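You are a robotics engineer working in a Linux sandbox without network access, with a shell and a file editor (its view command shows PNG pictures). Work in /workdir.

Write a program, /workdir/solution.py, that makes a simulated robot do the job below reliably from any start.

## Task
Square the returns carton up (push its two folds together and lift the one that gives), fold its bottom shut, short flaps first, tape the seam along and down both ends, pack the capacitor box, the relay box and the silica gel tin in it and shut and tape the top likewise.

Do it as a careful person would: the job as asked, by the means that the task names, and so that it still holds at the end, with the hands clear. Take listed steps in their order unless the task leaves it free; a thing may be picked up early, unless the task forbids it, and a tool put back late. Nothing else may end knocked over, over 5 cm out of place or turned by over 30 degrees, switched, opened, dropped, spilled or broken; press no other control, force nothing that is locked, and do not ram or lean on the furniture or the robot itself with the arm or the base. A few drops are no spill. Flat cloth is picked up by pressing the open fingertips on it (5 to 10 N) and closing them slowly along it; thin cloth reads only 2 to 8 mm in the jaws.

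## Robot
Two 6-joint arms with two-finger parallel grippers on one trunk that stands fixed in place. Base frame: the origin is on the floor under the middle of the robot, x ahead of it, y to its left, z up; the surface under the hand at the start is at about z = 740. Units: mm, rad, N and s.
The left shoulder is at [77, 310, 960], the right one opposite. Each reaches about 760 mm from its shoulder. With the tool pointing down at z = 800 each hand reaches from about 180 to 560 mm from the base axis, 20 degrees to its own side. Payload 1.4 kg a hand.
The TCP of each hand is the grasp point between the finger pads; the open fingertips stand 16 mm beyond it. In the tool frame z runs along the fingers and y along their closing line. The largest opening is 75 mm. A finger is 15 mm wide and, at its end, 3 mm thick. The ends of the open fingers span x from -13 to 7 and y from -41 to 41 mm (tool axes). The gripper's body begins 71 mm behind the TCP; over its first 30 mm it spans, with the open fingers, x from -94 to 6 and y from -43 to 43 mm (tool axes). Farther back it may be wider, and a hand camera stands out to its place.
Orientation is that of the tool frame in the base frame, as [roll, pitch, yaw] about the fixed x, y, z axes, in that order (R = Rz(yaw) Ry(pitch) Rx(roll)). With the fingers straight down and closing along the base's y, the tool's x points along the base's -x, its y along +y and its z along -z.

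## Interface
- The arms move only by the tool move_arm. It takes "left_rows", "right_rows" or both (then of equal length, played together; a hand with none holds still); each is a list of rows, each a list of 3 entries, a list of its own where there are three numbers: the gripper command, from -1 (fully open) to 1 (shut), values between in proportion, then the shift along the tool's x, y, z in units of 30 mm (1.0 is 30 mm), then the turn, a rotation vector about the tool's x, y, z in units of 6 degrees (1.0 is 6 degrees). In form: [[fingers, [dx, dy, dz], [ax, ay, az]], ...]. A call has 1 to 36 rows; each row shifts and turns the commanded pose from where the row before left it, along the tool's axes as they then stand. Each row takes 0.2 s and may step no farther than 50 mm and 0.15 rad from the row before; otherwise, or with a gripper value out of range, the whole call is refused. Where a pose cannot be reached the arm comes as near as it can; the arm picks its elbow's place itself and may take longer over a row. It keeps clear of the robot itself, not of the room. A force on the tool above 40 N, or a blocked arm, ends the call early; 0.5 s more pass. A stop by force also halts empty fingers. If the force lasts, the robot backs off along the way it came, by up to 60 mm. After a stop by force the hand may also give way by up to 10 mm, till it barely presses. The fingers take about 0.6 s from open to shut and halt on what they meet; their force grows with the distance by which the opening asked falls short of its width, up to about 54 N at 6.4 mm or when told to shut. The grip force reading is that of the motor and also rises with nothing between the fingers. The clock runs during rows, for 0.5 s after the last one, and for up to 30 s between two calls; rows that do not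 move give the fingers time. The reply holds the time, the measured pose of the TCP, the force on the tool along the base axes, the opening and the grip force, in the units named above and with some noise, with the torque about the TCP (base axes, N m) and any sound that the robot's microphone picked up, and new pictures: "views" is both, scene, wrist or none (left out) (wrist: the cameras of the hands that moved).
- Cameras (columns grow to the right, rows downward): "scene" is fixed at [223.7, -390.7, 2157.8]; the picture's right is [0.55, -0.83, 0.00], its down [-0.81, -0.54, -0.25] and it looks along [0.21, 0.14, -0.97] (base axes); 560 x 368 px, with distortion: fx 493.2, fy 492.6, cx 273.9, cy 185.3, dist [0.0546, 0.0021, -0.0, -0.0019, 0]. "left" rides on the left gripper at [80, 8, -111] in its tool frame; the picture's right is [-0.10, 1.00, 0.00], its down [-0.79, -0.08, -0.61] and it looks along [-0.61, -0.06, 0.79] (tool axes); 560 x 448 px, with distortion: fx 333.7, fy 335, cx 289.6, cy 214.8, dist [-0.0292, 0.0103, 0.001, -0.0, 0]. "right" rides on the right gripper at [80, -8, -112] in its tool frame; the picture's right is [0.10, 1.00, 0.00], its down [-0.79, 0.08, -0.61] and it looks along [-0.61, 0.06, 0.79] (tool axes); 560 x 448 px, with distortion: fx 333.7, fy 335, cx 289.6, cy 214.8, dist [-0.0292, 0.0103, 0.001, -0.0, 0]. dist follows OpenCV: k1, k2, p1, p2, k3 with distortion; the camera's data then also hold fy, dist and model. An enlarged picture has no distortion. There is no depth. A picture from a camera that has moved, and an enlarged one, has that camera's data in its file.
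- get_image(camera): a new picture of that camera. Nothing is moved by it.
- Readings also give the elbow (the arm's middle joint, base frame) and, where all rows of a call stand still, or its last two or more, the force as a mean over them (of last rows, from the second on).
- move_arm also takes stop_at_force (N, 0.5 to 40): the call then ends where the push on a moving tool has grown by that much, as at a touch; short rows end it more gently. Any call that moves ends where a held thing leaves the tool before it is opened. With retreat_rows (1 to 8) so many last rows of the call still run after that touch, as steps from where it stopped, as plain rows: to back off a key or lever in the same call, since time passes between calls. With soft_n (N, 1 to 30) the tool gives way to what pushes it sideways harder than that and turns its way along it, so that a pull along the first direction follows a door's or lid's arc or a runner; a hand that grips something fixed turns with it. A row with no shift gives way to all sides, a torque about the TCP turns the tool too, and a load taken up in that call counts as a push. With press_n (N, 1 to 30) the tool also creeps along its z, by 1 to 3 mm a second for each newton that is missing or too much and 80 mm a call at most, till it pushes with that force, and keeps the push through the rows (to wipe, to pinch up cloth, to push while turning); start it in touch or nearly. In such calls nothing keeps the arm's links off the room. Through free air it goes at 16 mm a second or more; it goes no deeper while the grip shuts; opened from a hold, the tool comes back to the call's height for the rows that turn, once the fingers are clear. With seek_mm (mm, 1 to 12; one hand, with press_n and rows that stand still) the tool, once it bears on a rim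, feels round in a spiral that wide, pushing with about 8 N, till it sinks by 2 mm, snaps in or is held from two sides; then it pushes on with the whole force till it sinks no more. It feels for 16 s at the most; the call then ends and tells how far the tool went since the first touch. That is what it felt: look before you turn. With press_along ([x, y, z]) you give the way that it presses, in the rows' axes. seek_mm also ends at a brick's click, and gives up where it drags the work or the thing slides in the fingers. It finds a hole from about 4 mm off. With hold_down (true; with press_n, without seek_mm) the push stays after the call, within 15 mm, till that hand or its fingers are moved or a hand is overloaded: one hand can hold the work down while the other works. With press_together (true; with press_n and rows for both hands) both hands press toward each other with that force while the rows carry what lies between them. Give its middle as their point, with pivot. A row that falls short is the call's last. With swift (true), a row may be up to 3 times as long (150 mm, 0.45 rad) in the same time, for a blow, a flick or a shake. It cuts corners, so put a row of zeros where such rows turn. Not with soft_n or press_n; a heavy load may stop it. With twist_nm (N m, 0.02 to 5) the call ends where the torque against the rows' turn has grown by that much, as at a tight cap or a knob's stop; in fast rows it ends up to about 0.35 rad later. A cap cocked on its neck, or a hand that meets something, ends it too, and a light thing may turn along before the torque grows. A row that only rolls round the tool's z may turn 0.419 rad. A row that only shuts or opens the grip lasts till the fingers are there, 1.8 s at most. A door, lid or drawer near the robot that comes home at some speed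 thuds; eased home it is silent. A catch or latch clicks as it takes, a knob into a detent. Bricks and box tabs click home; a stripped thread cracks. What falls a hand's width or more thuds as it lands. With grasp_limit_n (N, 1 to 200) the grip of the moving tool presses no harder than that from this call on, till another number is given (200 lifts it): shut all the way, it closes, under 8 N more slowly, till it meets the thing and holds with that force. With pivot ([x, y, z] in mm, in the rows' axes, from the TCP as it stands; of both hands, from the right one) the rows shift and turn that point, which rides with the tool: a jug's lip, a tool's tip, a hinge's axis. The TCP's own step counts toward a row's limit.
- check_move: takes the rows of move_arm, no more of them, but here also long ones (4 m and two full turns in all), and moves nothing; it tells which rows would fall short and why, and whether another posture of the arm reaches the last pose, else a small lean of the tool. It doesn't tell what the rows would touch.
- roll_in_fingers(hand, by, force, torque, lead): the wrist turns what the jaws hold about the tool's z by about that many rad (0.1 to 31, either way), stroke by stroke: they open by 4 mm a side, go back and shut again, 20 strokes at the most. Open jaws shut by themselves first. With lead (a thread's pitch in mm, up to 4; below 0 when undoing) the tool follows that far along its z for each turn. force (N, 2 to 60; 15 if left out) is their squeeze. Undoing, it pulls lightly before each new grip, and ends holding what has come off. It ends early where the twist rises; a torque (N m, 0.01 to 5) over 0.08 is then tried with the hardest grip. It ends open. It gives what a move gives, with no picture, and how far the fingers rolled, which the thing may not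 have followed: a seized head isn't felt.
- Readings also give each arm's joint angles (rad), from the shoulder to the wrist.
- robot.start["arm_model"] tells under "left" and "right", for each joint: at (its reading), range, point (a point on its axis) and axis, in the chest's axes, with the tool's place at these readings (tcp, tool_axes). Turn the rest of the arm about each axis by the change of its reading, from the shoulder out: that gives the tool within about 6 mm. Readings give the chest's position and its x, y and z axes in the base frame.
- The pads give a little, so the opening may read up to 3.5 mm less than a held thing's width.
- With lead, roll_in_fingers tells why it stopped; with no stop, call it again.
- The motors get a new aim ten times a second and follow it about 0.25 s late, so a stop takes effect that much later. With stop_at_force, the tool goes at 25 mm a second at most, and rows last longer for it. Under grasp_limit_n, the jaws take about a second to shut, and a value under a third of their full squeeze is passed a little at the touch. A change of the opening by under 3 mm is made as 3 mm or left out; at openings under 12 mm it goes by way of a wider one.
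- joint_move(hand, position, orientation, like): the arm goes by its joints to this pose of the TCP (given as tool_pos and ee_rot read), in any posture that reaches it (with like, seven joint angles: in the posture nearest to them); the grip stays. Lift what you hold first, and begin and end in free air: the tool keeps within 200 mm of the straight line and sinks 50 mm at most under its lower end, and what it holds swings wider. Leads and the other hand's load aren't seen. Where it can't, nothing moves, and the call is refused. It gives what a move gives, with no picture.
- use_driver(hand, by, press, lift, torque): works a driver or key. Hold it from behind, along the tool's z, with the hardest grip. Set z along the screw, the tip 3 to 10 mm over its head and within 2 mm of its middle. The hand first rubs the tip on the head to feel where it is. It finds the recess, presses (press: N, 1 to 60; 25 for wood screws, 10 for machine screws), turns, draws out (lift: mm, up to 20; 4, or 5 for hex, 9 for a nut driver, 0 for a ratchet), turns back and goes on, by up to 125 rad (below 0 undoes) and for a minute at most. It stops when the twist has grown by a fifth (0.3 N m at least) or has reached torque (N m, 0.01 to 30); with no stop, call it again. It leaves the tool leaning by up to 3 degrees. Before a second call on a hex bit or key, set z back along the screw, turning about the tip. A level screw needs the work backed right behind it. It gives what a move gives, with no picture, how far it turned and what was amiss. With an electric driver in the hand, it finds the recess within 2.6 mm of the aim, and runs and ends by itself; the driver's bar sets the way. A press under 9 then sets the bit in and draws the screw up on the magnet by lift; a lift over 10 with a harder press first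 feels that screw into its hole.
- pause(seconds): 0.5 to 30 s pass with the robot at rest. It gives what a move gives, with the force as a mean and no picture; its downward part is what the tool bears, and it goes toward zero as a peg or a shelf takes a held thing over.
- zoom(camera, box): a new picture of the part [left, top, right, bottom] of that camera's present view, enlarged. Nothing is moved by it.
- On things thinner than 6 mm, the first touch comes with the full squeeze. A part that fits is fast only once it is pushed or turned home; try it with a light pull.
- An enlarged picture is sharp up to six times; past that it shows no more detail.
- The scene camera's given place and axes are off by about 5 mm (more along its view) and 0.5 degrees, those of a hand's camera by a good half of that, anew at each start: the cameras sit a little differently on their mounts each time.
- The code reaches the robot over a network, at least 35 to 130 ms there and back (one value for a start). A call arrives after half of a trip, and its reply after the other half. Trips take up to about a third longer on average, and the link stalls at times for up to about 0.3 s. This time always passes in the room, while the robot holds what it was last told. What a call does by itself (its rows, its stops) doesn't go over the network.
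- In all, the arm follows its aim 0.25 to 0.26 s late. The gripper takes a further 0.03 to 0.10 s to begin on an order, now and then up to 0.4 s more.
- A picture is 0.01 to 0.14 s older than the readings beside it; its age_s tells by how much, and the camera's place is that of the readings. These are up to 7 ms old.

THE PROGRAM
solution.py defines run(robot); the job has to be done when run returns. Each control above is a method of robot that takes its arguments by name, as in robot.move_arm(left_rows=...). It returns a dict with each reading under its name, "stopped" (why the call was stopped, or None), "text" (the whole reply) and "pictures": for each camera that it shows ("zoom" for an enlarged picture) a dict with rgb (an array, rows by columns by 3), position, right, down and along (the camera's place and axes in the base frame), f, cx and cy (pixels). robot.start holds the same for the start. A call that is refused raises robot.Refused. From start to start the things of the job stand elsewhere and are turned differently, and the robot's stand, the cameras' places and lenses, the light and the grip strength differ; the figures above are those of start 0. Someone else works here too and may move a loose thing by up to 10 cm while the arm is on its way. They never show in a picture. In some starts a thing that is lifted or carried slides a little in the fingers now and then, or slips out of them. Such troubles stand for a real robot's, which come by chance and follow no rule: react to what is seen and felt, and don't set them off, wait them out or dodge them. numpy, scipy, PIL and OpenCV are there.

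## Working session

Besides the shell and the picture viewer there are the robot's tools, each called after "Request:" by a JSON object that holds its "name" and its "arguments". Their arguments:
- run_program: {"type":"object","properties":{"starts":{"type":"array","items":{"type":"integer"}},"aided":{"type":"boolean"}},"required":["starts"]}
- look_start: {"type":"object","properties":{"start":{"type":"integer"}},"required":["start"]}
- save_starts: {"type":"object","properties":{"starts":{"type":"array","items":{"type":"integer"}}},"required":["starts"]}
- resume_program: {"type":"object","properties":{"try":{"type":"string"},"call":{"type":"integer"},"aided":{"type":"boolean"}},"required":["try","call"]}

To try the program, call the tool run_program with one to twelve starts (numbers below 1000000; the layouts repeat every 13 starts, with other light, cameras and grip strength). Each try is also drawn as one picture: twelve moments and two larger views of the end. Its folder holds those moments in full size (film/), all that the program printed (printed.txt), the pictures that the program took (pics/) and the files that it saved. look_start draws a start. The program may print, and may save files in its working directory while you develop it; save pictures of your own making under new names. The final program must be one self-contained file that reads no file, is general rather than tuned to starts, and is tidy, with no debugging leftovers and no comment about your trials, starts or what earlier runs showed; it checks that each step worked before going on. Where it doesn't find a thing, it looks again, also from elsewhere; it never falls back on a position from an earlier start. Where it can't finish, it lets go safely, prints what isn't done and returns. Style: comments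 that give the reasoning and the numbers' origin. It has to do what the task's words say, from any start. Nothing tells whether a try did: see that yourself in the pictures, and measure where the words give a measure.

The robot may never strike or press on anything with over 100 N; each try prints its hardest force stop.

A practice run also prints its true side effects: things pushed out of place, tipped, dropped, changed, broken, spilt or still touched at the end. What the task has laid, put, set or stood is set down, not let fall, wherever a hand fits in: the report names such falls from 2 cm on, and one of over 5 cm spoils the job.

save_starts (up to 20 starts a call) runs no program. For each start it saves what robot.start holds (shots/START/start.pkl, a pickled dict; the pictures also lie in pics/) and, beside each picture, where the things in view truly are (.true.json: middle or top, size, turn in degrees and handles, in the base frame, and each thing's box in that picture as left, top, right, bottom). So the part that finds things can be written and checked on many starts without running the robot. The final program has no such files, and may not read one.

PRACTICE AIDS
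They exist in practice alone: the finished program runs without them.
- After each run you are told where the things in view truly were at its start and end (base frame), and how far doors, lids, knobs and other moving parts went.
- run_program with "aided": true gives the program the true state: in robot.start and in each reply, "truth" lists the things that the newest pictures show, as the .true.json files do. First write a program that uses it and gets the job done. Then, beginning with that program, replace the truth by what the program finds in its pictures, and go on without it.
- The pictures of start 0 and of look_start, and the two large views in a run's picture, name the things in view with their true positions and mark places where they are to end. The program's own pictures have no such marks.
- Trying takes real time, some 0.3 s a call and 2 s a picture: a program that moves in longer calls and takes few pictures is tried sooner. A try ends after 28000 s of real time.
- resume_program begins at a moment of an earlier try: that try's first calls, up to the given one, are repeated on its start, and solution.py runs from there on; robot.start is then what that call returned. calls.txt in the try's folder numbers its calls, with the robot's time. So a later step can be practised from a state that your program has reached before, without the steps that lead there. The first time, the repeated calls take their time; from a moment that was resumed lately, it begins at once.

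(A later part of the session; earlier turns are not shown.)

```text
truly, at the start (base frame, mm): returns carton middle [429.0, -274.0, 742.0], turned -98.0 degrees; capacitor box middle [499.0, -38.0, 769.0], turned -115.0 degrees; returns carton inside top [385.0, -268.0, 828.0], turned -98.0 degrees; relay box middle [448.0, 64.0, 766.0], turned -110.0 degrees; silica gel tin middle [293.0, 137.0, 763.0], turned 147.0 degrees; returns carton left bottom flap middle [345.0, -227.0, 749.0], turned to 0.0 degrees (shut 90.0, open 0.0); returns carton front bottom flap middle [336.0, -261.0, 742.0], turned to 0.0 degrees (shut 90.0, open 0.0); returns carton left wall middle [434.0, -239.0, 749.0], turned to 2.0 degrees (shut 90.0, open 0.0); returns carton back bottom flap middle [312.0, -429.0, 752.0], turned to 0.0 degrees (shut 90.0, open 0.0); returns carton back wall middle [405.0, -442.0, 752.0], turned to 178.0 degrees (shut 90.0, open 0.0); returns carton left top flap middle [523.0, -252.0, 749.0], turned to 0.0 degrees (shut 90.0, open 0.0); returns carton front top flap middle [522.0, -288.0, 742.0], turned to 0.0 degrees (shut 90.0, open 0.0); returns board middle [446.0, 65.0, 744.0], turned -110.0 degrees; returns carton back top flap middle [498.0, -456.0, 752.0], turned to 0.0 degrees (shut 90.0, open 0.0)
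truly, at the end (base frame, mm): returns carton middle [498.0, -157.0, 792.0], turned -55.0 degrees; returns carton left wall middle [358.0, -107.0, 792.0], turned to 88.8 degrees (shut 90.0, open 0.0); returns carton left top flap middle [384.0, -142.0, 839.0], turned to 90.0 degrees (shut 90.0, open 0.0); returns carton left bottom flap middle [384.0, -142.0, 745.0], turned to 89.7 degrees (shut 90.0, open 0.0); returns board middle [446.0, 65.0, 744.0], turned -110.0 degrees; returns carton front top flap middle [463.0, -181.0, 843.0], turned to 90.3 degrees (shut 90.0, open 0.0); returns carton back top flap middle [393.0, -234.0, 843.0], turned to 90.2 degrees (shut 90.0, open 0.0); returns carton front bottom flap middle [463.0, -181.0, 742.0], turned to 90.0 degrees (shut 90.0, open 0.0); returns carton back bottom flap middle [393.0, -234.0, 742.0], turned to 90.0 degrees (shut 90.0, open 0.0); returns carton back wall middle [358.0, -258.0, 792.0], turned to 91.2 degrees (shut 90.0, open 0.0); red tape gun middle [440.0, -701.0, 769.0], turned 7.0 degrees; returns carton right top flap middle [472.0, -273.0, 839.0], turned to 90.0 degrees (shut 90.0, open 0.0); returns carton right wall middle [497.0, -308.0, 792.0], turned to 88.8 degrees (shut 90.0, open 0.0)
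truly, parts that move: returns carton left bottom flap turns from 90 (shut) to 0 (open) degrees: 0 at the start, -20.3 to 120.4 on the way, 89.7 at the end; returns carton front bottom flap turns from 90 (shut) to 0 (open) degrees: 0 at the start, -27.4 to 90.3 on the way, 90 at the end; returns carton left wall turns from 90 (shut) to 0 (open) degrees: 2 at the start, 2 to 127 on the way, 88.8 at the end; returns carton back bottom flap turns from 90 (shut) to 0 (open) degrees: 0 at the start, -11.7 to 90.3 on the way, 90 at the end; returns carton back wall turns from 90 (shut) to 0 (open) degrees: 178 at the start, 53 to 178 on the way, 91.2 at the end; returns carton left top flap turns from 90 (shut) to 0 (open) degrees: 0 at the start, 0 to 113.2 on the way, 90 at the end; returns carton front top flap turns from 90 (shut) to 0 (open) degrees: 0 at the start, -21.3 to 90.3 on the way, 90.3 at the end; returns carton back top flap turns from 90 (shut) to 0 (open) degrees: 0 at the start, -20.2 to 90.3 on the way, 90.2 at the end
The carton is packed and taped.

start 200: the program ran to its end; ended at 1497 s after 553 calls; force stops 0; side effects: none; picture: runs/137_start200/film.png
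truly, at the start (base frame, mm): returns carton middle [468.0, -130.0, 742.0], turned -85.0 degrees; capacitor box middle [630.0, 83.0, 769.0], turned -83.0 degrees; returns carton inside top [424.0, -133.0, 828.0], turned -85.0 degrees; relay box middle [538.0, 147.0, 766.0], turned -92.0 degrees; silica gel tin middle [425.0, 216.0, 771.0], turned 142.0 degrees; returns carton left bottom flap middle [376.0, -102.0, 749.0], turned to 0.0 degrees (shut 90.0, open 0.0); returns carton front bottom flap middle [375.0, -137.0, 742.0], turned to 0.0 degrees (shut 90.0, open 0.0); returns carton left wall middle [466.0, -95.0, 749.0], turned to 2.0 degrees (shut 90.0, open 0.0); returns carton back bottom flap middle [389.0, -306.0, 752.0], turned to 0.0 degrees (shut 90.0, open 0.0); returns carton back wall middle [482.0, -299.0, 752.0], turned to 178.0 degrees (shut 90.0, open 0.0); returns carton left top flap middle [555.0, -87.0, 749.0], turned to 0.0 degrees (shut 90.0, open 0.0); returns carton front top flap middle [562.0, -122.0, 742.0], turned to 0.0 degrees (shut 90.0, open 0.0); returns carton back top flap middle [576.0, -291.0, 752.0], turned to 0.0 degrees (shut 90.0, open 0.0); returns board middle [536.0, 147.0, 744.0], turned -92.0 degrees
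truly, at the end (base frame, mm): returns carton middle [526.0, -122.0, 792.0], turned -53.0 degrees; returns carton left wall middle [384.0, -79.0, 792.0], turned to 88.7 degrees (shut 90.0, open 0.0); returns carton left top flap middle [411.0, -113.0, 839.0], turned to 90.0 degrees (shut 90.0, open 0.0); returns carton left bottom flap middle [411.0, -113.0, 745.0], turned to 89.7 degrees (shut 90.0, open 0.0); returns carton front top flap middle [492.0, -148.0, 843.0], turned to 90.3 degrees (shut 90.0, open 0.0); returns carton back top flap middle [424.0, -204.0, 843.0], turned to 90.2 degrees (shut 90.0, open 0.0); returns carton front bottom flap middle [492.0, -148.0, 742.0], turned to 90.0 degrees (shut 90.0, open 0.0); returns carton back bottom flap middle [424.0, -204.0, 742.0], turned to 90.0 degrees (shut 90.0, open 0.0); returns carton back wall middle [390.0, -230.0, 792.0], turned to 91.2 degrees (shut 90.0, open 0.0); returns board middle [536.0, 147.0, 744.0], turned -92.0 degrees; red tape gun middle [544.0, -598.0, 769.0], turned 4.0 degrees; returns carton right top flap middle [505.0, -239.0, 839.0], turned to 90.0 degrees (shut 90.0, open 0.0); returns carton right wall middle [531.0, -273.0, 792.0], turned to 88.7 degrees (shut 90.0, open 0.0)
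truly, parts that move: returns carton left bottom flap turns from 90 (shut) to 0 (open) degrees: 0 at the start, -17.7 to 122.7 on the way, 89.7 at the end; returns carton front bottom flap turns from 90 (shut) to 0 (open) degrees: 0 at the start, -26.4 to 90.3 on the way, 90 at the end; returns carton left wall turns from 90 (shut) to 0 (open) degrees: 2 at the start, 2 to 124.8 on the way, 88.7 at the end; returns carton back bottom flap turns from 90 (shut) to 0 (open) degrees: 0 at the start, -11.6 to 90.3 on the way, 90 at the end; returns carton back wall turns from 90 (shut) to 0 (open) degrees: 178 at the start, 55.2 to 178 on the way, 91.2 at the end; returns carton left top flap turns from 90 (shut) to 0 (open) degrees: 0 at the start, 0 to 112.8 on the way, 90 at the end; returns carton front top flap turns from 90 (shut) to 0 (open) degrees: 0 at the start, -21.2 to 90.3 on the way, 90.3 at the end; returns carton back top flap turns from 90 (shut) to 0 (open) degrees: 0 at the start, -18.6 to 90.3 on the way, 90.2 at the end
Trying to tape the top: an arm was stopped on its way.
The carton is packed and taped.

start 201: the program ran to its end; ended at 1451 s after 545 calls; force stops 0; side effects: none; picture: runs/137_start201/film.png
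truly, at the start (base frame, mm): returns carton middle [491.0, -7.0, 742.0], turned -85.0 degrees; capacitor box middle [599.0, 328.0, 769.0], turned -21.0 degrees; returns carton inside top [446.0, -11.0, 828.0], turned -85.0 degrees; relay box middle [494.0, 263.0, 766.0], turned -79.0 degrees; silica gel tin middle [611.0, 190.0, 769.0], turned -178.0 degrees; returns carton front bottom flap middle [397.0, -15.0, 742.0], turned to 0.0 degrees (shut 90.0, open 0.0); returns carton left bottom flap middle [398.0, 21.0, 749.0], turned to 0.0 degrees (shut 90.0, open 0.0); returns board middle [492.0, 263.0, 744.0], turned -79.0 degrees; returns carton back bottom flap middle [412.0, -184.0, 752.0], turned to 0.0 degrees (shut 90.0, open 0.0); returns carton left wall middle [488.0, 28.0, 749.0], turned to 2.0 degrees (shut 90.0, open 0.0); returns carton back wall middle [505.0, -176.0, 752.0], turned to 178.0 degrees (shut 90.0, open 0.0); returns carton left top flap middle [578.0, 36.0, 749.0], turned to 0.0 degrees (shut 90.0, open 0.0); returns carton front top flap middle [584.0, 1.0, 742.0], turned to 0.0 degrees (shut 90.0, open 0.0); returns carton back top flap middle [599.0, -168.0, 752.0], turned to 0.0 degrees (shut 90.0, open 0.0)
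truly, at the end (base frame, mm): returns carton middle [532.0, -118.0, 792.0], turned -51.0 degrees; returns carton left wall middle [388.0, -79.0, 792.0], turned to 89.7 degrees (shut 90.0, open 0.0); returns carton left top flap middle [416.0, -112.0, 839.0], turned to 90.0 degrees (shut 90.0, open 0.0); returns carton left bottom flap middle [416.0, -112.0, 745.0], turned to 89.7 degrees (shut 90.0, open 0.0); returns carton back top flap middle [432.0, -201.0, 843.0], turned to 90.2 degrees (shut 90.0, open 0.0); returns carton front top flap middle [499.0, -146.0, 843.0], turned to 90.3 degrees (shut 90.0, open 0.0); returns carton back wall middle [398.0, -229.0, 792.0], turned to 90.3 degrees (shut 90.0, open 0.0); returns carton back bottom flap middle [432.0, -201.0, 742.0], turned to 90.0 degrees (shut 90.0, open 0.0); returns carton front bottom flap middle [499.0, -146.0, 742.0], turned to 90.0 degrees (shut 90.0, open 0.0); red tape gun middle [497.0, -473.0, 769.0], turned -13.0 degrees; returns carton right top flap middle [515.0, -234.0, 839.0], turned to 90.0 degrees (shut 90.0, open 0.0); returns carton right wall middle [542.0, -268.0, 792.0], turned to 89.7 degrees (shut 90.0, open 0.0); returns board middle [492.0, 263.0, 744.0], turned -79.0 degrees
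truly, parts that move: returns carton front bottom flap turns from 90 (shut) to 0 (open) degrees: 0 at the start, -25.7 to 90.3 on the way, 90 at the end; returns carton left bottom flap turns from 90 (shut) to 0 (open) degrees: 0 at the start, -19.3 to 123.2 on the way, 89.7 at the end; returns carton back bottom flap turns from 90 (shut) to 0 (open) degrees: 0 at the start, -10.9 to 90.3 on the way, 90 at the end; returns carton left wall turns from 90 (shut) to 0 (open) degrees: 2 at the start, 2 to 130 on the way, 89.7 at the end; returns carton back wall turns from 90 (shut) to 0 (open) degrees: 178 at the start, 50 to 178 on the way, 90.3 at the end; returns carton left top flap turns from 90 (shut) to 0 (open) degrees: 0 at the start, 0 to 113.7 on the way, 90 at the end; returns carton front top flap turns from 90 (shut) to 0 (open) degrees: 0 at the start, -16.5 to 90.3 on the way, 90.3 at the end; returns carton back top flap turns from 90 (shut) to 0 (open) degrees: 0 at the start, -17.7 to 90.3 on the way, 90.2 at the end
Trying to pack the silica gel tin: the silica gel tin is not where it was.
Trying to pack the silica gel tin: the silica gel tin is not where it was.
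The carton is packed and taped.

start 202: the program ran to its end; ended at 1610 s after 626 calls; force stops 0; side effects: none; picture: runs/137_start202/film.png
truly, at the start (base frame, mm): returns carton middle [315.0, -110.0, 742.0], turned -92.0 degrees; capacitor box middle [507.0, 168.0, 769.0], turned -67.0 degrees; returns carton inside top [271.0, -108.0, 828.0], turned -92.0 degrees; relay box middle [387.0, 141.0, 766.0], turned -81.0 degrees; silica gel tin middle [274.0, 119.0, 771.0], turned 143.0 degrees; returns carton back wall middle [309.0, -279.0, 752.0], turned to 178.0 degrees (shut 90.0, open 0.0); returns carton front top flap middle [409.0, -113.0, 742.0], turned to 0.0 degrees (shut 90.0, open 0.0); returns carton back top flap middle [403.0, -283.0, 752.0], turned to 0.0 degrees (shut 90.0, open 0.0); returns carton left wall middle [317.0, -74.0, 749.0], turned to 2.0 degrees (shut 90.0, open 0.0); returns carton left top flap middle [406.0, -78.0, 749.0], turned to 0.0 degrees (shut 90.0, open 0.0); returns carton front bottom flap middle [222.0, -106.0, 742.0], turned to 0.0 degrees (shut 90.0, open 0.0); returns carton back bottom flap middle [215.0, -276.0, 752.0], turned to 0.0 degrees (shut 90.0, open 0.0); returns carton left bottom flap middle [227.0, -71.0, 749.0], turned to 0.0 degrees (shut 90.0, open 0.0); returns board middle [385.0, 141.0, 744.0], turned -81.0 degrees; leaflet middle [775.0, -238.0, 873.0], turned -101.0 degrees
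truly, at the end (base frame, mm): returns carton middle [529.0, -122.0, 792.0], turned -51.0 degrees; returns carton left wall middle [386.0, -84.0, 792.0], turned to 88.8 degrees (shut 90.0, open 0.0); returns carton left top flap middle [414.0, -117.0, 839.0], turned to 90.0 degrees (shut 90.0, open 0.0); returns carton left bottom flap middle [414.0, -117.0, 745.0], turned to 89.7 degrees (shut 90.0, open 0.0); returns board middle [385.0, 141.0, 744.0], turned -81.0 degrees; returns carton back top flap middle [430.0, -207.0, 843.0], turned to 90.2 degrees (shut 90.0, open 0.0); returns carton front top flap middle [496.0, -149.0, 843.0], turned to 90.3 degrees (shut 90.0, open 0.0); returns carton back wall middle [397.0, -235.0, 792.0], turned to 91.2 degrees (shut 90.0, open 0.0); returns carton back bottom flap middle [430.0, -207.0, 742.0], turned to 90.0 degrees (shut 90.0, open 0.0); returns carton front bottom flap middle [496.0, -149.0, 742.0], turned to 90.0 degrees (shut 90.0, open 0.0); red tape gun middle [358.0, -607.0, 769.0], turned -7.0 degrees; returns carton right top flap middle [512.0, -240.0, 839.0], turned to 90.0 degrees (shut 90.0, open 0.0); returns carton right wall middle [540.0, -273.0, 792.0], turned to 88.8 degrees (shut 90.0, open 0.0)
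truly, parts that move: returns carton back wall turns from 90 (shut) to 0 (open) degrees: 178 at the start, 54.1 to 178 on the way, 91.2 at the end; returns carton front top flap turns from 90 (shut) to 0 (open) degrees: 0 at the start, -15.7 to 90.3 on the way, 90.3 at the end; returns carton back top flap turns from 90 (shut) to 0 (open) degrees: 0 at the start, -19.9 to 90.3 on the way, 90.2 at the end; returns carton left wall turns from 90 (shut) to 0 (open) degrees: 2 at the start, 2 to 125.9 on the way, 88.8 at the end; returns carton left top flap turns from 90 (shut) to 0 (open) degrees: 0 at the start, 0 to 116.5 on the way, 90 at the end; returns carton front bottom flap turns from 90 (shut) to 0 (open) degrees: 0 at the start, -27 to 90.3 on the way, 90 at the end; returns carton back bottom flap turns from 90 (shut) to 0 (open) degrees: 0 at the start, -9.7 to 90.3 on the way, 90 at the end; returns carton left bottom flap turns from 90 (shut) to 0 (open) degrees: 0 at the start, -18.1 to 123.3 on the way, 89.7 at the end
Trying to tape the bottom: an arm was stopped on its way.
Trying to tape the top: the tape gun is not where it was.
The carton is packed and taped.

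start 203: the program ran to its end; ended at 1321 s after 496 calls; force stops 0; side effects: none; picture: runs/137_start203/film.png
truly, at the start (base frame, mm): returns carton middle [435.0, -225.0, 742.0], turned -92.0 degrees; capacitor box middle [573.0, 7.0, 769.0], turned 3.0 degrees; returns carton inside top [390.0, -223.0, 828.0], turned -92.0 degrees; relay box middle [480.0, 104.0, 766.0], turned -108.0 degrees; silica gel tin middle [401.0, 76.0, 771.0], turned 65.0 degrees; returns carton front bottom flap middle [341.0, -221.0, 742.0], turned to 0.0 degrees (shut 90.0, open 0.0); returns carton back bottom flap middle [335.0, -391.0, 752.0], turned to 0.0 degrees (shut 90.0, open 0.0); returns carton left bottom flap middle [346.0, -186.0, 749.0], turned to 0.0 degrees (shut 90.0, open 0.0); returns carton back wall middle [428.0, -394.0, 752.0], turned to 178.0 degrees (shut 90.0, open 0.0); returns carton left wall middle [436.0, -189.0, 749.0], turned to 2.0 degrees (shut 90.0, open 0.0); returns carton front top flap middle [528.0, -228.0, 742.0], turned to 0.0 degrees (shut 90.0, open 0.0); returns carton left top flap middle [526.0, -193.0, 749.0], turned to 0.0 degrees (shut 90.0, open 0.0); returns carton back top flap middle [522.0, -398.0, 752.0], turned to 0.0 degrees (shut 90.0, open 0.0); red tape gun middle [469.0, -650.0, 769.0], turned 8.0 degrees; returns board middle [478.0, 105.0, 744.0], turned -108.0 degrees
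truly, at the end (base frame, mm): returns carton middle [524.0, -126.0, 792.0], turned -52.0 degrees; returns carton left wall middle [382.0, -84.0, 792.0], turned to 88.8 degrees (shut 90.0, open 0.0); returns carton left top flap middle [409.0, -118.0, 839.0], turned to 90.0 degrees (shut 90.0, open 0.0); returns carton left bottom flap middle [409.0, -118.0, 745.0], turned to 89.7 degrees (shut 90.0, open 0.0); returns board middle [478.0, 105.0, 744.0], turned -108.0 degrees; returns carton front top flap middle [490.0, -153.0, 843.0], turned to 90.3 degrees (shut 90.0, open 0.0); returns carton back top flap middle [423.0, -209.0, 843.0], turned to 90.2 degrees (shut 90.0, open 0.0); returns carton front bottom flap middle [490.0, -153.0, 742.0], turned to 90.0 degrees (shut 90.0, open 0.0); returns carton back bottom flap middle [423.0, -209.0, 742.0], turned to 90.0 degrees (shut 90.0, open 0.0); returns carton back wall middle [389.0, -235.0, 792.0], turned to 91.2 degrees (shut 90.0, open 0.0); red tape gun middle [468.0, -651.0, 769.0], turned 8.0 degrees; returns carton right top flap middle [504.0, -243.0, 839.0], turned to 90.0 degrees (shut 90.0, open 0.0); returns carton right wall middle [531.0, -277.0, 792.0], turned to 88.8 degrees (shut 90.0, open 0.0)
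truly, parts that move: returns carton front bottom flap turns from 90 (shut) to 0 (open) degrees: 0 at the start, -26.4 to 90.3 on the way, 90 at the end; returns carton back bottom flap turns from 90 (shut) to 0 (open) degrees: 0 at the start, -11.3 to 90.3 on the way, 90 at the end; returns carton left bottom flap turns from 90 (shut) to 0 (open) degrees: 0 at the start, -18.4 to 122.2 on the way, 89.7 at the end; returns carton back wall turns from 90 (shut) to 0 (open) degrees: 178 at the start, 49.7 to 178 on the way, 91.2 at the end; returns carton left wall turns from 90 (shut) to 0 (open) degrees: 2 at the start, 2 to 130.3 on the way, 88.8 at the end; returns carton front top flap turns from 90 (shut) to 0 (open) degrees: 0 at the start, -22.1 to 90.3 on the way, 90.3 at the end; returns carton left top flap turns from 90 (shut) to 0 (open) degrees: 0 at the start, 0 to 111.9 on the way, 90 at the end; returns carton back top flap turns from 90 (shut) to 0 (open) degrees: 0 at the start, -18.3 to 90.3 on the way, 90.2 at the end
The carton is packed and taped.

start 204: the program ran to its end; ended at 1589 s after 599 calls; force stops 0; side effects: none; picture: runs/137_start204/film.png
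truly, at the start (base frame, mm): returns carton middle [453.0, -290.0, 742.0], turned -6.0 degrees; capacitor box middle [602.0, 11.0, 768.0], turned -33.0 degrees; returns carton inside top [448.0, -335.0, 828.0], turned -6.0 degrees; relay box middle [466.0, 74.0, 766.0], turned -95.0 degrees; silica gel tin middle [348.0, 63.0, 771.0], turned 110.0 degrees; returns carton left bottom flap middle [409.0, -376.0, 749.0], turned to 0.0 degrees (shut 90.0, open 0.0); returns carton left wall middle [418.0, -287.0, 749.0], turned to 2.0 degrees (shut 90.0, open 0.0); returns carton front bottom flap middle [444.0, -384.0, 742.0], turned to 0.0 degrees (shut 90.0, open 0.0); returns carton left top flap middle [427.0, -197.0, 749.0], turned to 0.0 degrees (shut 90.0, open 0.0); returns carton front top flap middle [462.0, -197.0, 742.0], turned to 0.0 degrees (shut 90.0, open 0.0); returns carton back bottom flap middle [613.0, -400.0, 752.0], turned to 0.0 degrees (shut 90.0, open 0.0); returns carton back wall middle [622.0, -307.0, 752.0], turned to 178.0 degrees (shut 90.0, open 0.0); returns board middle [464.0, 74.0, 744.0], turned -95.0 degrees; returns carton back top flap middle [631.0, -214.0, 752.0], turned to 0.0 degrees (shut 90.0, open 0.0); red tape gun middle [504.0, -667.0, 769.0], turned 16.0 degrees
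truly, at the end (base frame, mm): returns carton middle [503.0, -127.0, 792.0], turned -51.0 degrees; returns carton left top flap middle [387.0, -122.0, 839.0], turned to 90.0 degrees (shut 90.0, open 0.0); returns carton left wall middle [359.0, -89.0, 792.0], turned to 88.8 degrees (shut 90.0, open 0.0); returns carton front top flap middle [469.0, -154.0, 843.0], turned to 90.2 degrees (shut 90.0, open 0.0); returns carton left bottom flap middle [387.0, -122.0, 745.0], turned to 89.7 degrees (shut 90.0, open 0.0); returns carton back top flap middle [404.0, -212.0, 843.0], turned to 90.2 degrees (shut 90.0, open 0.0); red tape gun middle [507.0, -668.0, 769.0], turned 17.0 degrees; returns board middle [464.0, 74.0, 744.0], turned -95.0 degrees; returns carton back wall middle [370.0, -240.0, 792.0], turned to 91.2 degrees (shut 90.0, open 0.0); returns carton front bottom flap middle [469.0, -154.0, 742.0], turned to 90.0 degrees (shut 90.0, open 0.0); returns carton back bottom flap middle [404.0, -212.0, 742.0], turned to 90.0 degrees (shut 90.0, open 0.0); returns carton right top flap middle [486.0, -245.0, 839.0], turned to 90.0 degrees (shut 90.0, open 0.0); returns carton right wall middle [514.0, -278.0, 792.0], turned to 88.8 degrees (shut 90.0, open 0.0)
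truly, parts that move: returns carton left bottom flap turns from 90 (shut) to 0 (open) degrees: 0 at the start, -19 to 121.3 on the way, 89.7 at the end; returns carton left wall turns from 90 (shut) to 0 (open) degrees: 2 at the start, 2 to 129.4 on the way, 88.8 at the end; returns carton front bottom flap turns from 90 (shut) to 0 (open) degrees: 0 at the start, -27.8 to 90.3 on the way, 90 at the end; returns carton left top flap turns from 90 (shut) to 0 (open) degrees: 0 at the start, 0 to 110.6 on the way, 90 at the end; returns carton front top flap turns from 90 (shut) to 0 (open) degrees: 0 at the start, -23.2 to 90.3 on the way, 90.2 at the end; returns carton back bottom flap turns from 90 (shut) to 0 (open) degrees: 0 at the start, -10.9 to 90.3 on the way, 90 at the end; returns carton back wall turns from 90 (shut) to 0 (open) degrees: 178 at the start, 50.6 to 178 on the way, 91.2 at the end; returns carton back top flap turns from 90 (shut) to 0 (open) degrees: 0 at the start, -20 to 90.3 on the way, 90.2 at the end
Trying to turn it over: the carton has been moved.
The carton is packed and taped.

start 205: the program ran to its end; ended at 1424 s after 541 calls; force stops 0; side effects: none; picture: runs/137_start205/film.png
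truly, at the start (base frame, mm): returns carton middle [425.0, -95.0, 742.0], turned -68.0 degrees; capacitor box middle [579.0, 131.0, 769.0], turned 138.0 degrees; returns carton inside top [383.0, -112.0, 828.0], turned -68.0 degrees; relay box middle [448.0, 200.0, 766.0], turned -92.0 degrees; silica gel tin middle [369.0, 128.0, 771.0], turned -112.0 degrees; returns carton left bottom flap middle [328.0, -96.0, 749.0], turned to 0.0 degrees (shut 90.0, open 0.0); returns carton front bottom flap middle [337.0, -130.0, 742.0], turned to 0.0 degrees (shut 90.0, open 0.0); returns carton left wall middle [412.0, -63.0, 749.0], turned to 2.0 degrees (shut 90.0, open 0.0); returns carton back bottom flap middle [400.0, -288.0, 752.0], turned to 0.0 degrees (shut 90.0, open 0.0); returns carton left top flap middle [495.0, -30.0, 749.0], turned to 0.0 degrees (shut 90.0, open 0.0); returns carton front top flap middle [512.0, -61.0, 742.0], turned to 0.0 degrees (shut 90.0, open 0.0); returns carton back wall middle [487.0, -253.0, 752.0], turned to 178.0 degrees (shut 90.0, open 0.0); returns carton back top flap middle [574.0, -219.0, 752.0], turned to 0.0 degrees (shut 90.0, open 0.0); returns board middle [446.0, 200.0, 744.0], turned -92.0 degrees
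truly, at the end (base frame, mm): returns carton middle [517.0, -121.0, 792.0], turned -53.0 degrees; returns carton left wall middle [374.0, -76.0, 792.0], turned to 89.8 degrees (shut 90.0, open 0.0); returns carton left top flap middle [400.0, -110.0, 839.0], turned to 90.0 degrees (shut 90.0, open 0.0); returns carton left bottom flap middle [400.0, -110.0, 745.0], turned to 89.7 degrees (shut 90.0, open 0.0); returns carton front top flap middle [482.0, -147.0, 843.0], turned to 90.3 degrees (shut 90.0, open 0.0); returns board middle [446.0, 200.0, 744.0], turned -92.0 degrees; returns carton back top flap middle [412.0, -200.0, 843.0], turned to 90.2 degrees (shut 90.0, open 0.0); returns carton front bottom flap middle [482.0, -147.0, 742.0], turned to 90.0 degrees (shut 90.0, open 0.0); returns carton back bottom flap middle [412.0, -200.0, 742.0], turned to 90.0 degrees (shut 90.0, open 0.0); returns carton back wall middle [378.0, -226.0, 792.0], turned to 90.2 degrees (shut 90.0, open 0.0); red tape gun middle [485.0, -530.0, 769.0], turned -14.0 degrees; returns carton right top flap middle [495.0, -236.0, 839.0], turned to 90.0 degrees (shut 90.0, open 0.0); returns carton right wall middle [521.0, -271.0, 792.0], turned to 89.8 degrees (shut 90.0, open 0.0)
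truly, parts that move: returns carton left bottom flap turns from 90 (shut) to 0 (open) degrees: 0 at the start, -18.5 to 123.8 on the way, 89.7 at the end; returns carton front bottom flap turns from 90 (shut) to 0 (open) degrees: 0 at the start, -26.1 to 90.3 on the way, 90 at the end; returns carton left wall turns from 90 (shut) to 0 (open) degrees: 2 at the start, 2 to 127.1 on the way, 89.8 at the end; returns carton back bottom flap turns from 90 (shut) to 0 (open) degrees: 0 at the start, -10.9 to 90.3 on the way, 90 at the end; returns carton left top flap turns from 90 (shut) to 0 (open) degrees: 0 at the start, 0 to 114 on the way, 90 at the end; returns carton front top flap turns from 90 (shut) to 0 (open) degrees: 0 at the start, -18.3 to 90.3 on the way, 90.3 at the end; returns carton back wall turns from 90 (shut) to 0 (open) degrees: 178 at the start, 52.9 to 178 on the way, 90.2 at the end; returns carton back top flap turns from 90 (shut) to 0 (open) degrees: 0 at the start, -18.4 to 90.3 on the way, 90.2 at the end
Trying to pack the silica gel tin: the silica gel tin is not in the hand.
The carton is packed and taped.

start 206: the program ran to its end; ended at 1403 s after 515 calls; force stops 0; side effects: none; picture: runs/137_start206/film.png
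truly, at the start (base frame, mm): returns carton middle [520.0, -140.0, 742.0], turned -90.0 degrees; capacitor box middle [646.0, 77.0, 769.0], turned -45.0 degrees; returns carton inside top [475.0, -140.0, 828.0], turned -90.0 degrees; relay box middle [532.0, 140.0, 766.0], turned -90.0 degrees; silica gel tin middle [417.0, 123.0, 771.0], turned 75.0 degrees; returns carton left bottom flap middle [430.0, -105.0, 749.0], turned to 0.0 degrees (shut 90.0, open 0.0); returns carton front bottom flap middle [426.0, -140.0, 742.0], turned to 0.0 degrees (shut 90.0, open 0.0); returns carton back bottom flap middle [426.0, -310.0, 752.0], turned to 0.0 degrees (shut 90.0, open 0.0); returns carton left wall middle [520.0, -105.0, 749.0], turned to 2.0 degrees (shut 90.0, open 0.0); returns carton back wall middle [520.0, -310.0, 752.0], turned to 178.0 degrees (shut 90.0, open 0.0); returns carton left top flap middle [610.0, -105.0, 749.0], turned to 0.0 degrees (shut 90.0, open 0.0); returns carton front top flap middle [614.0, -140.0, 742.0], turned to 0.0 degrees (shut 90.0, open 0.0); returns carton back top flap middle [614.0, -310.0, 752.0], turned to 0.0 degrees (shut 90.0, open 0.0)
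truly, at the end (base frame, mm): returns carton middle [530.0, -120.0, 792.0], turned -52.0 degrees; returns carton left wall middle [387.0, -79.0, 792.0], turned to 88.9 degrees (shut 90.0, open 0.0); returns carton left top flap middle [414.0, -112.0, 839.0], turned to 90.0 degrees (shut 90.0, open 0.0); returns carton left bottom flap middle [414.0, -112.0, 745.0], turned to 89.7 degrees (shut 90.0, open 0.0); returns carton front top flap middle [496.0, -146.0, 843.0], turned to 90.3 degrees (shut 90.0, open 0.0); returns carton back top flap middle [429.0, -203.0, 843.0], turned to 90.2 degrees (shut 90.0, open 0.0); returns board middle [530.0, 140.0, 744.0], turned -90.0 degrees; returns carton front bottom flap middle [496.0, -146.0, 742.0], turned to 90.0 degrees (shut 90.0, open 0.0); returns carton back bottom flap middle [429.0, -203.0, 742.0], turned to 90.0 degrees (shut 90.0, open 0.0); returns carton back wall middle [395.0, -229.0, 792.0], turned to 91.1 degrees (shut 90.0, open 0.0); red tape gun middle [535.0, -585.0, 769.0], turned 0.0 degrees; returns carton right top flap middle [511.0, -237.0, 839.0], turned to 90.0 degrees (shut 90.0, open 0.0); returns carton right wall middle [538.0, -270.0, 792.0], turned to 88.9 degrees (shut 90.0, open 0.0)
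truly, parts that move: returns carton left bottom flap turns from 90 (shut) to 0 (open) degrees: 0 at the start, -19.4 to 125.5 on the way, 89.7 at the end; returns carton front bottom flap turns from 90 (shut) to 0 (open) degrees: 0 at the start, -26.4 to 90.3 on the way, 90 at the end; returns carton back bottom flap turns from 90 (shut) to 0 (open) degrees: 0 at the start, -10.7 to 90.3 on the way, 90 at the end; returns carton left wall turns from 90 (shut) to 0 (open) degrees: 2 at the start, 2 to 127.2 on the way, 88.9 at the end; returns carton back wall turns from 90 (shut) to 0 (open) degrees: 178 at the start, 52.8 to 178 on the way, 91.1 at the end; returns carton left top flap turns from 90 (shut) to 0 (open) degrees: 0 at the start, 0 to 116.3 on the way, 90 at the end; returns carton front top flap turns from 90 (shut) to 0 (open) degrees: 0 at the start, -18.3 to 90.3 on the way, 90.3 at the end; returns carton back top flap turns from 90 (shut) to 0 (open) degrees: 0 at the start, -18.7 to 90.3 on the way, 90.2 at the end
The carton is packed and taped.

start 207: the program ran to its end; ended at 1335 s after 559 calls; force stops 0; side effects: none; picture: runs/137_start207/film.png
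truly, at the start (base frame, mm): capacitor box middle [714.0, 235.0, 765.0], turned -141.0 degrees; returns carton inside top [435.0, -142.0, 828.0], turned -91.0 degrees; relay box middle [562.0, 145.0, 766.0], turned -66.0 degrees; silica gel tin middle [528.0, 26.0, 768.0], turned 131.0 degrees; returns carton left bottom flap middle [390.0, -106.0, 749.0], turned to 0.0 degrees (shut 90.0, open 0.0); returns carton front bottom flap middle [386.0, -141.0, 742.0], turned to 0.0 degrees (shut 90.0, open 0.0); returns carton left wall middle [480.0, -107.0, 749.0], turned to 2.0 degrees (shut 90.0, open 0.0); returns carton back bottom flap middle [384.0, -311.0, 752.0], turned to 0.0 degrees (shut 90.0, open 0.0); returns carton right bottom flap middle [387.0, -346.0, 745.0], turned to -0.0 degrees (shut 90.0, open 0.0); returns carton back wall middle [478.0, -312.0, 752.0], turned to 178.0 degrees (shut 90.0, open 0.0); returns carton left top flap middle [570.0, -108.0, 749.0], turned to 0.0 degrees (shut 90.0, open 0.0); returns carton front top flap middle [573.0, -143.0, 742.0], turned to 0.0 degrees (shut 90.0, open 0.0); returns carton right wall middle [477.0, -347.0, 745.0], turned to 2.0 degrees (shut 90.0, open 0.0); returns carton back top flap middle [571.0, -313.0, 752.0], turned to 0.0 degrees (shut 90.0, open 0.0); returns carton right top flap middle [567.0, -348.0, 745.0], turned to -0.0 degrees (shut 90.0, open 0.0); returns board middle [560.0, 144.0, 744.0], turned -66.0 degrees
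truly, at the end (base frame, mm): returns carton middle [530.0, -179.0, 792.0], turned -83.0 degrees; capacitor box middle [409.0, -149.0, 768.0], turned 97.0 degrees; relay box middle [482.0, -141.0, 765.0], turned 96.0 degrees; silica gel tin middle [529.0, 29.0, 769.0], turned 135.0 degrees; shielding bag middle [810.0, 570.0, 805.0]; returns carton right top flap middle [458.0, -311.0, 882.0], turned to 0.0 degrees (shut 90.0, open 0.0); red tape gun middle [457.0, -517.0, 769.0], turned 51.0 degrees; returns board middle [560.0, 144.0, 744.0], turned -66.0 degrees; returns carton back top flap middle [358.0, -200.0, 886.0], turned to 1.4 degrees (shut 90.0, open 0.0); anti-static t-shirt middle [1002.0, 222.0, 784.0], its own corners (two of the hem, then the upper outer ends) [[908.0, 214.0, 744.0], [1013.0, 242.0, 742.0], [921.0, 93.0, 752.0], [932.0, 282.0, 741.0]], the middle of its top edge [1112.0, 190.0, 745.0], 12% lying open; returns carton right wall middle [458.0, -311.0, 792.0], turned to 89.6 degrees (shut 90.0, open 0.0); returns carton back wall middle [357.0, -200.0, 792.0], turned to 90.4 degrees (shut 90.0, open 0.0)
truly, parts that move: returns carton left bottom flap turns from 90 (shut) to 0 (open) degrees: 0 at the start, 0 to 120.3 on the way, 89.9 at the end; returns carton front bottom flap turns from 90 (shut) to 0 (open) degrees: 0 at the start, -26.4 to 90.3 on the way, 90.2 at the end; returns carton left wall turns from 90 (shut) to 0 (open) degrees: 2 at the start, 2 to 130.9 on the way, 89.6 at the end; returns carton back bottom flap turns from 90 (shut) to 0 (open) degrees: 0 at the start, -10.7 to 90.3 on the way, 90.2 at the end; returns carton right bottom flap turns from 90 (shut) to 0 (open) degrees: -0 at the start, -0.2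 to 124.4 on the way, 89.9 at the end; returns carton back wall turns from 90 (shut) to 0 (open) degrees: 178 at the start, 49.1 to 178 on the way, 90.4 at the end; returns carton left top flap turns from 90 (shut) to 0 (open) degrees: 0 at the start, 0 to 0 on the way, -0 at the end; returns carton front top flap turns from 90 (shut) to 0 (open) degrees: 0 at the start, -1.4 to 6.3 on the way, 0.1 at the end
Trying to pack the capacitor box: a finger came down on the capacitor box.
Trying to pack the silica gel tin: the silica gel tin is not where it was.
Trying to pack the silica gel tin: the silica gel tin had to be drawn within reach.
Trying to pack the silica gel tin: the silica gel tin had to be drawn within reach.
Trying to pack the silica gel tin: the silica gel tin had to be drawn within reach.
Trying to pack the silica gel tin: the silica gel tin had to be drawn within reach.
Trying to pack the silica gel tin: the silica gel tin had to be drawn within reach.
Trying to pack the silica gel tin: the silica gel tin had to be drawn within reach.
Trying to pack the silica gel tin: the silica gel tin had to be drawn within reach.
Trying to pack the silica gel tin: the silica gel tin had to be drawn within reach.
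Not done: pack the silica gel tin, fold the top's short flaps, fold the top's far flap, fold the top's near flap, tape the top, put the tape gun back.
```

```bash
cd /workdir; cmp solution.py dev/final_v4.py && echo same; python3 - <<'E'
import glob,cv2,numpy as np
ims=[]
for d in sorted(glob.glob('runs/137_*')):
    L=sorted(glob.glob(d+'/pics/*_zoom.png'))
    im=cv2.resize(cv2.imread(L[-1]),(420,276));cv2.putText(im,d[-3:],(4,22),0,0.8,(0,255,255),2);ims.append(im)
cv2.imwrite('/tmp/a.png',np.vstack([np.hstack(ims[i:i+4]) for i in range(0,len(ims),4)]))
E
ls runs/137_start196/film
```

```text
same
00_0s.png
01_35s.png
02_94s.png
03_133s.png
04_193s.png
05_302s.png
06_496s.png
07_688s.png
08_827s.png
09_959s.png
10_1203s.png
11_1399s.png
```

View /tmp/a.png

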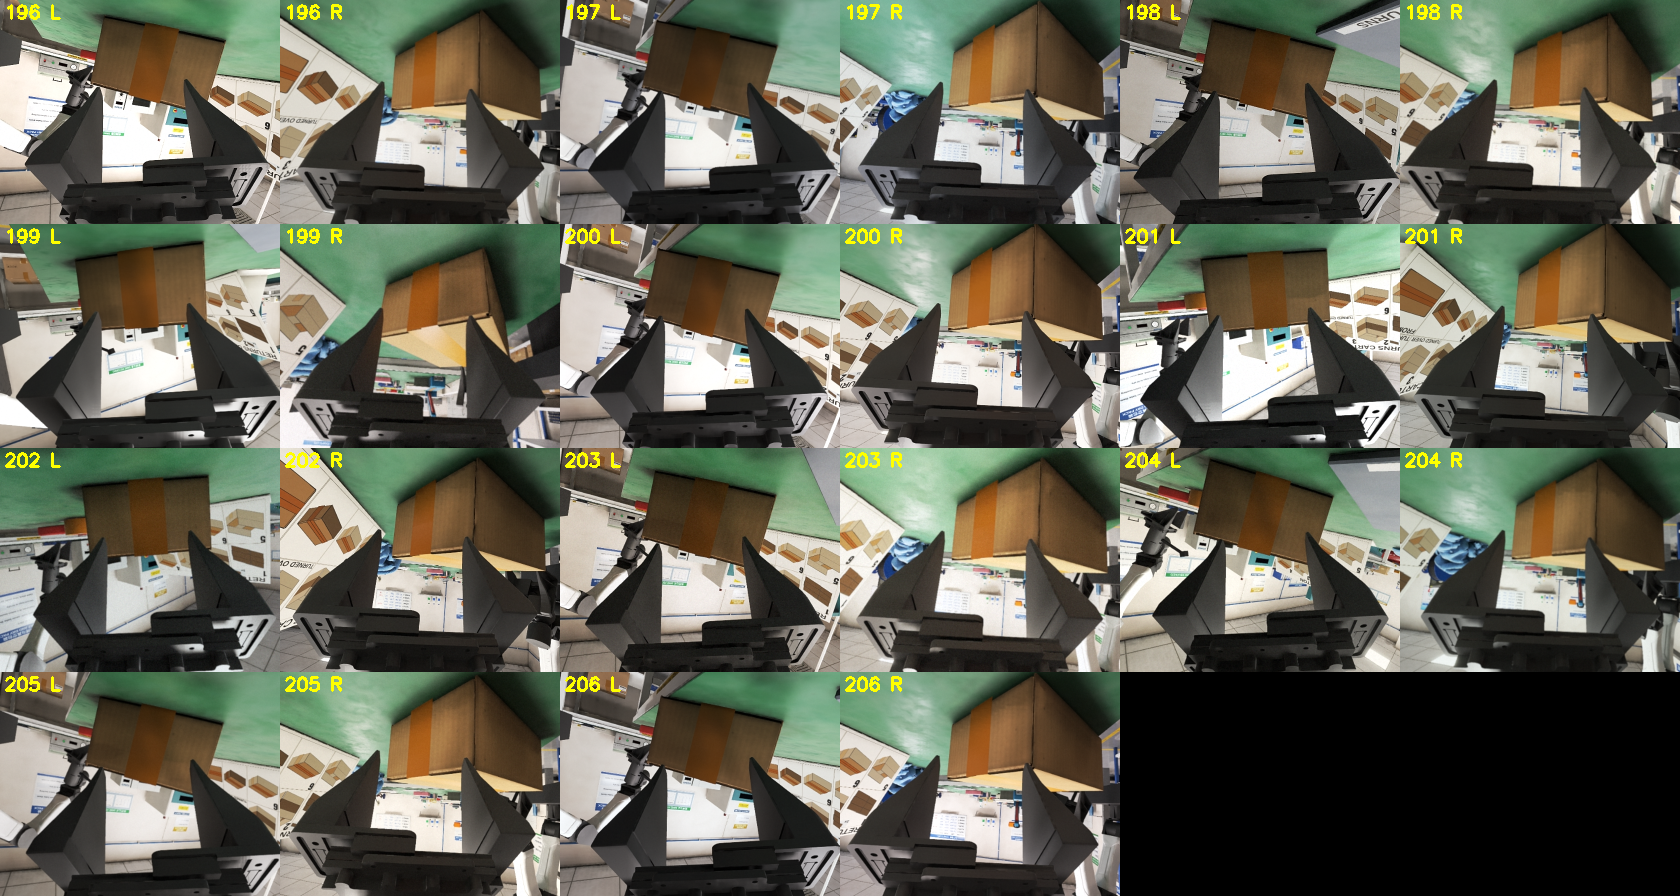

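```bash
cd /workdir; cmp solution.py dev/final_v4.py && cmp solution.py runs/137_start207/solution.py && echo same; grep -nE "open\(|pickle|/workdir|truth|print\(" solution.py | cut -c1-140; python3 - <<'E'
import glob,cv2,numpy as np,os
def tile(f,t,sz):
    im=cv2.resize(cv2.imread(f),sz);cv2.putText(im,t,(4,18),0,0.6,(0,255,255),2);return im
def sheet(ims,n,f):
    ims+= [ims[0]*0]*(-len(ims)%n);cv2.imwrite(f,np.vstack([np.hstack(ims[i:i+n]) for i in range(0,len(ims),n)]))
ims=[]
for d in sorted(glob.glob('runs/137_*'))[:11]:
    l=sorted(glob.glob(d+'/pics/*_left.png'))[-1];n=int(os.path.basename(l)[:3])
    r=[f for f in sorted(glob.glob(d+'/pics/*_right.png')) if int(os.path.basename(f)[:3])>n][0]
    ims+=[tile(l,d[-3:]+' L',(280,224)),tile(r,d[-3:]+' R',(280,224))]
sheet(ims,6,'/tmp/a.png')
L=sorted(glob.glob('runs/137_start207/pics/*.png'))
k=[i for i,f in enumerate(L) if 'left' in f][-1]
sheet([tile(f,os.path.basename(f)[:-4],(400,263)) for f in L[k:k+8]],4,'/tmp/b.png')
E
```

```text
same
2617:                print("Trying to %s: %s." % (name, trouble))
2631:    print("Not done: %s." % ", ".join(undone) if undone else "The carton is packed and taped.")
```

View /tmp/a.png

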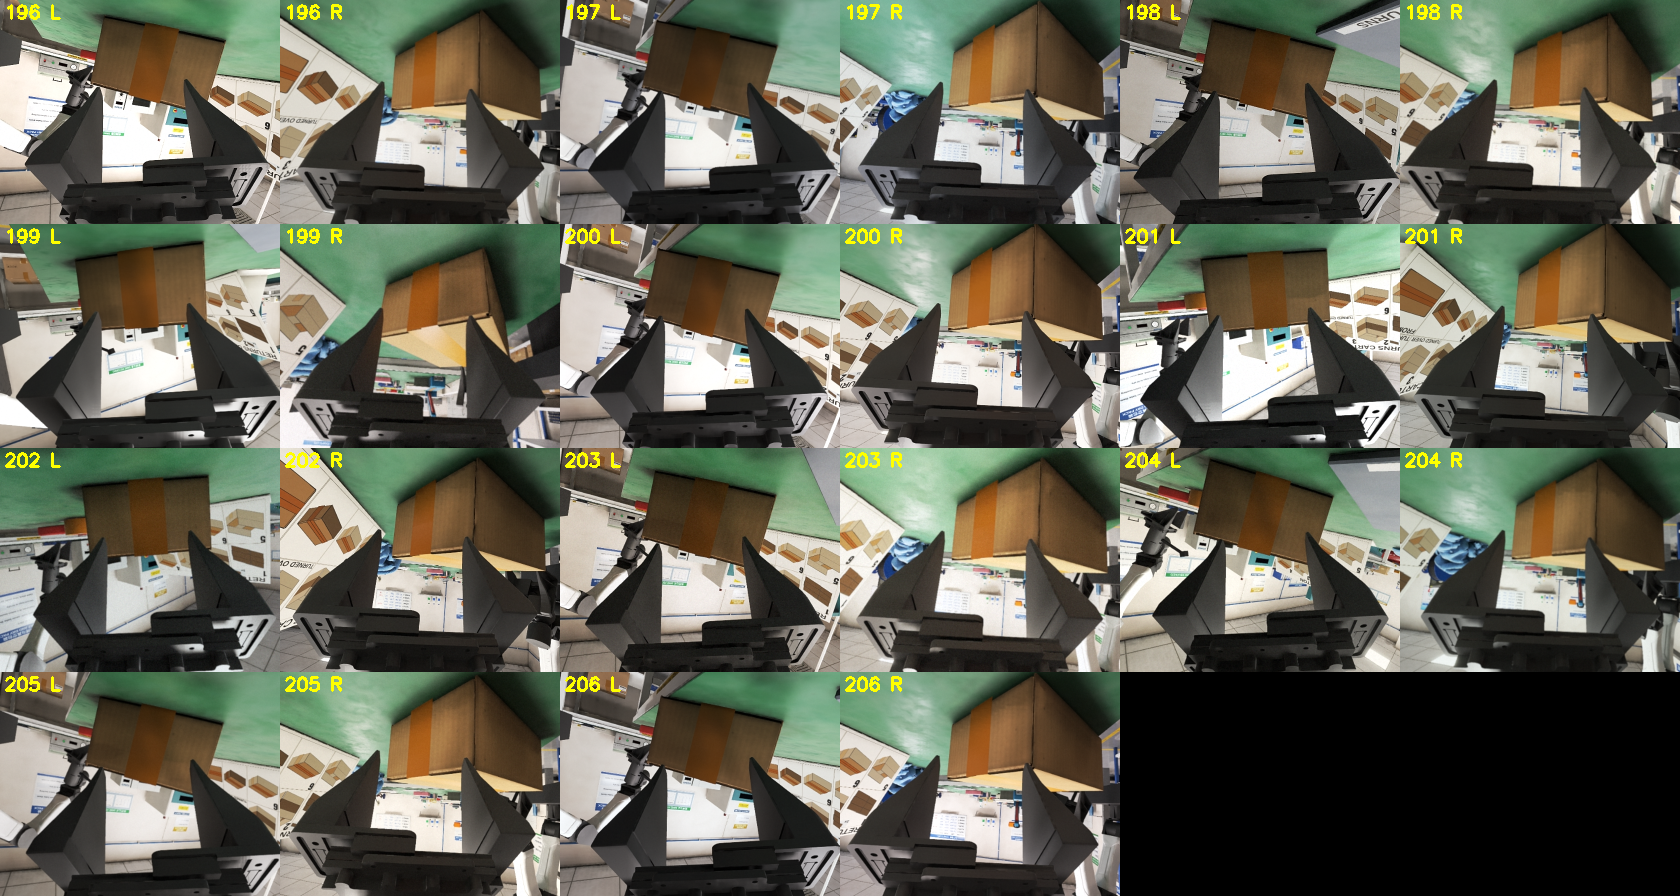

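View /tmp/b.png

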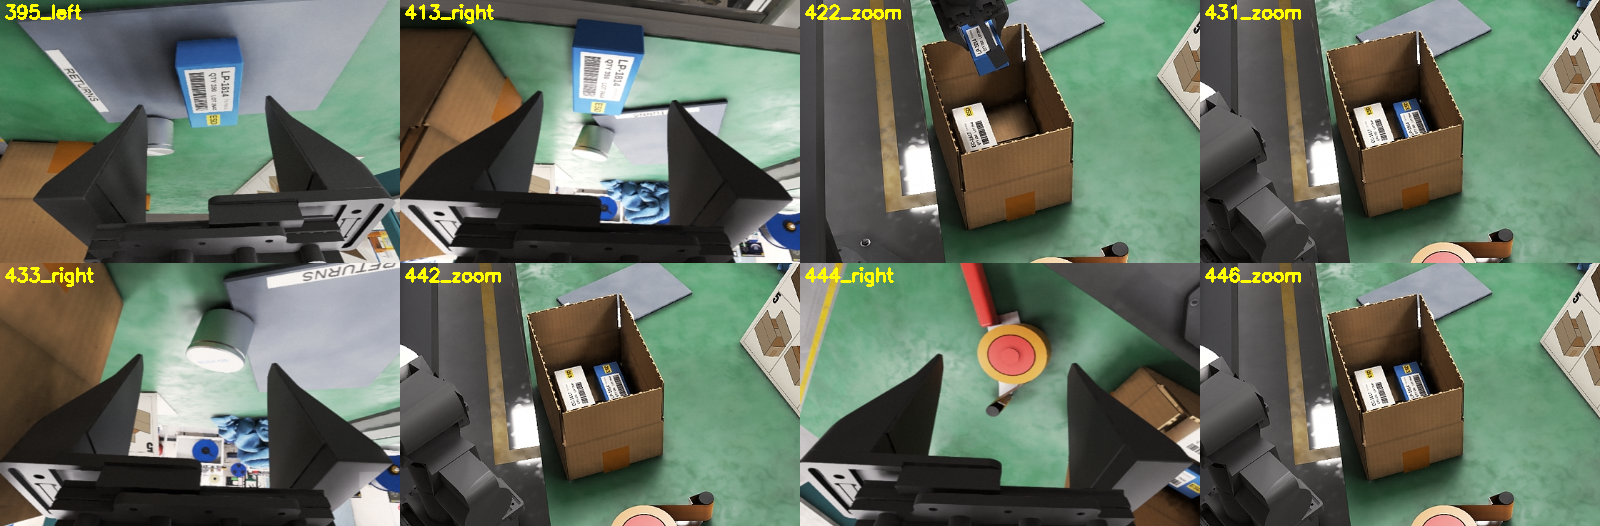

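```bash
cd /workdir && cmp solution.py dev/final_v4.py && echo "same as the file last run" && python3 -m py_compile solution.py && echo compiles && wc -l solution.py && grep -nE "open\(|pickle|np\.load|imread|truth" solution.py | head
```

```text
same as the file last run
compiles
2631 solution.py
```

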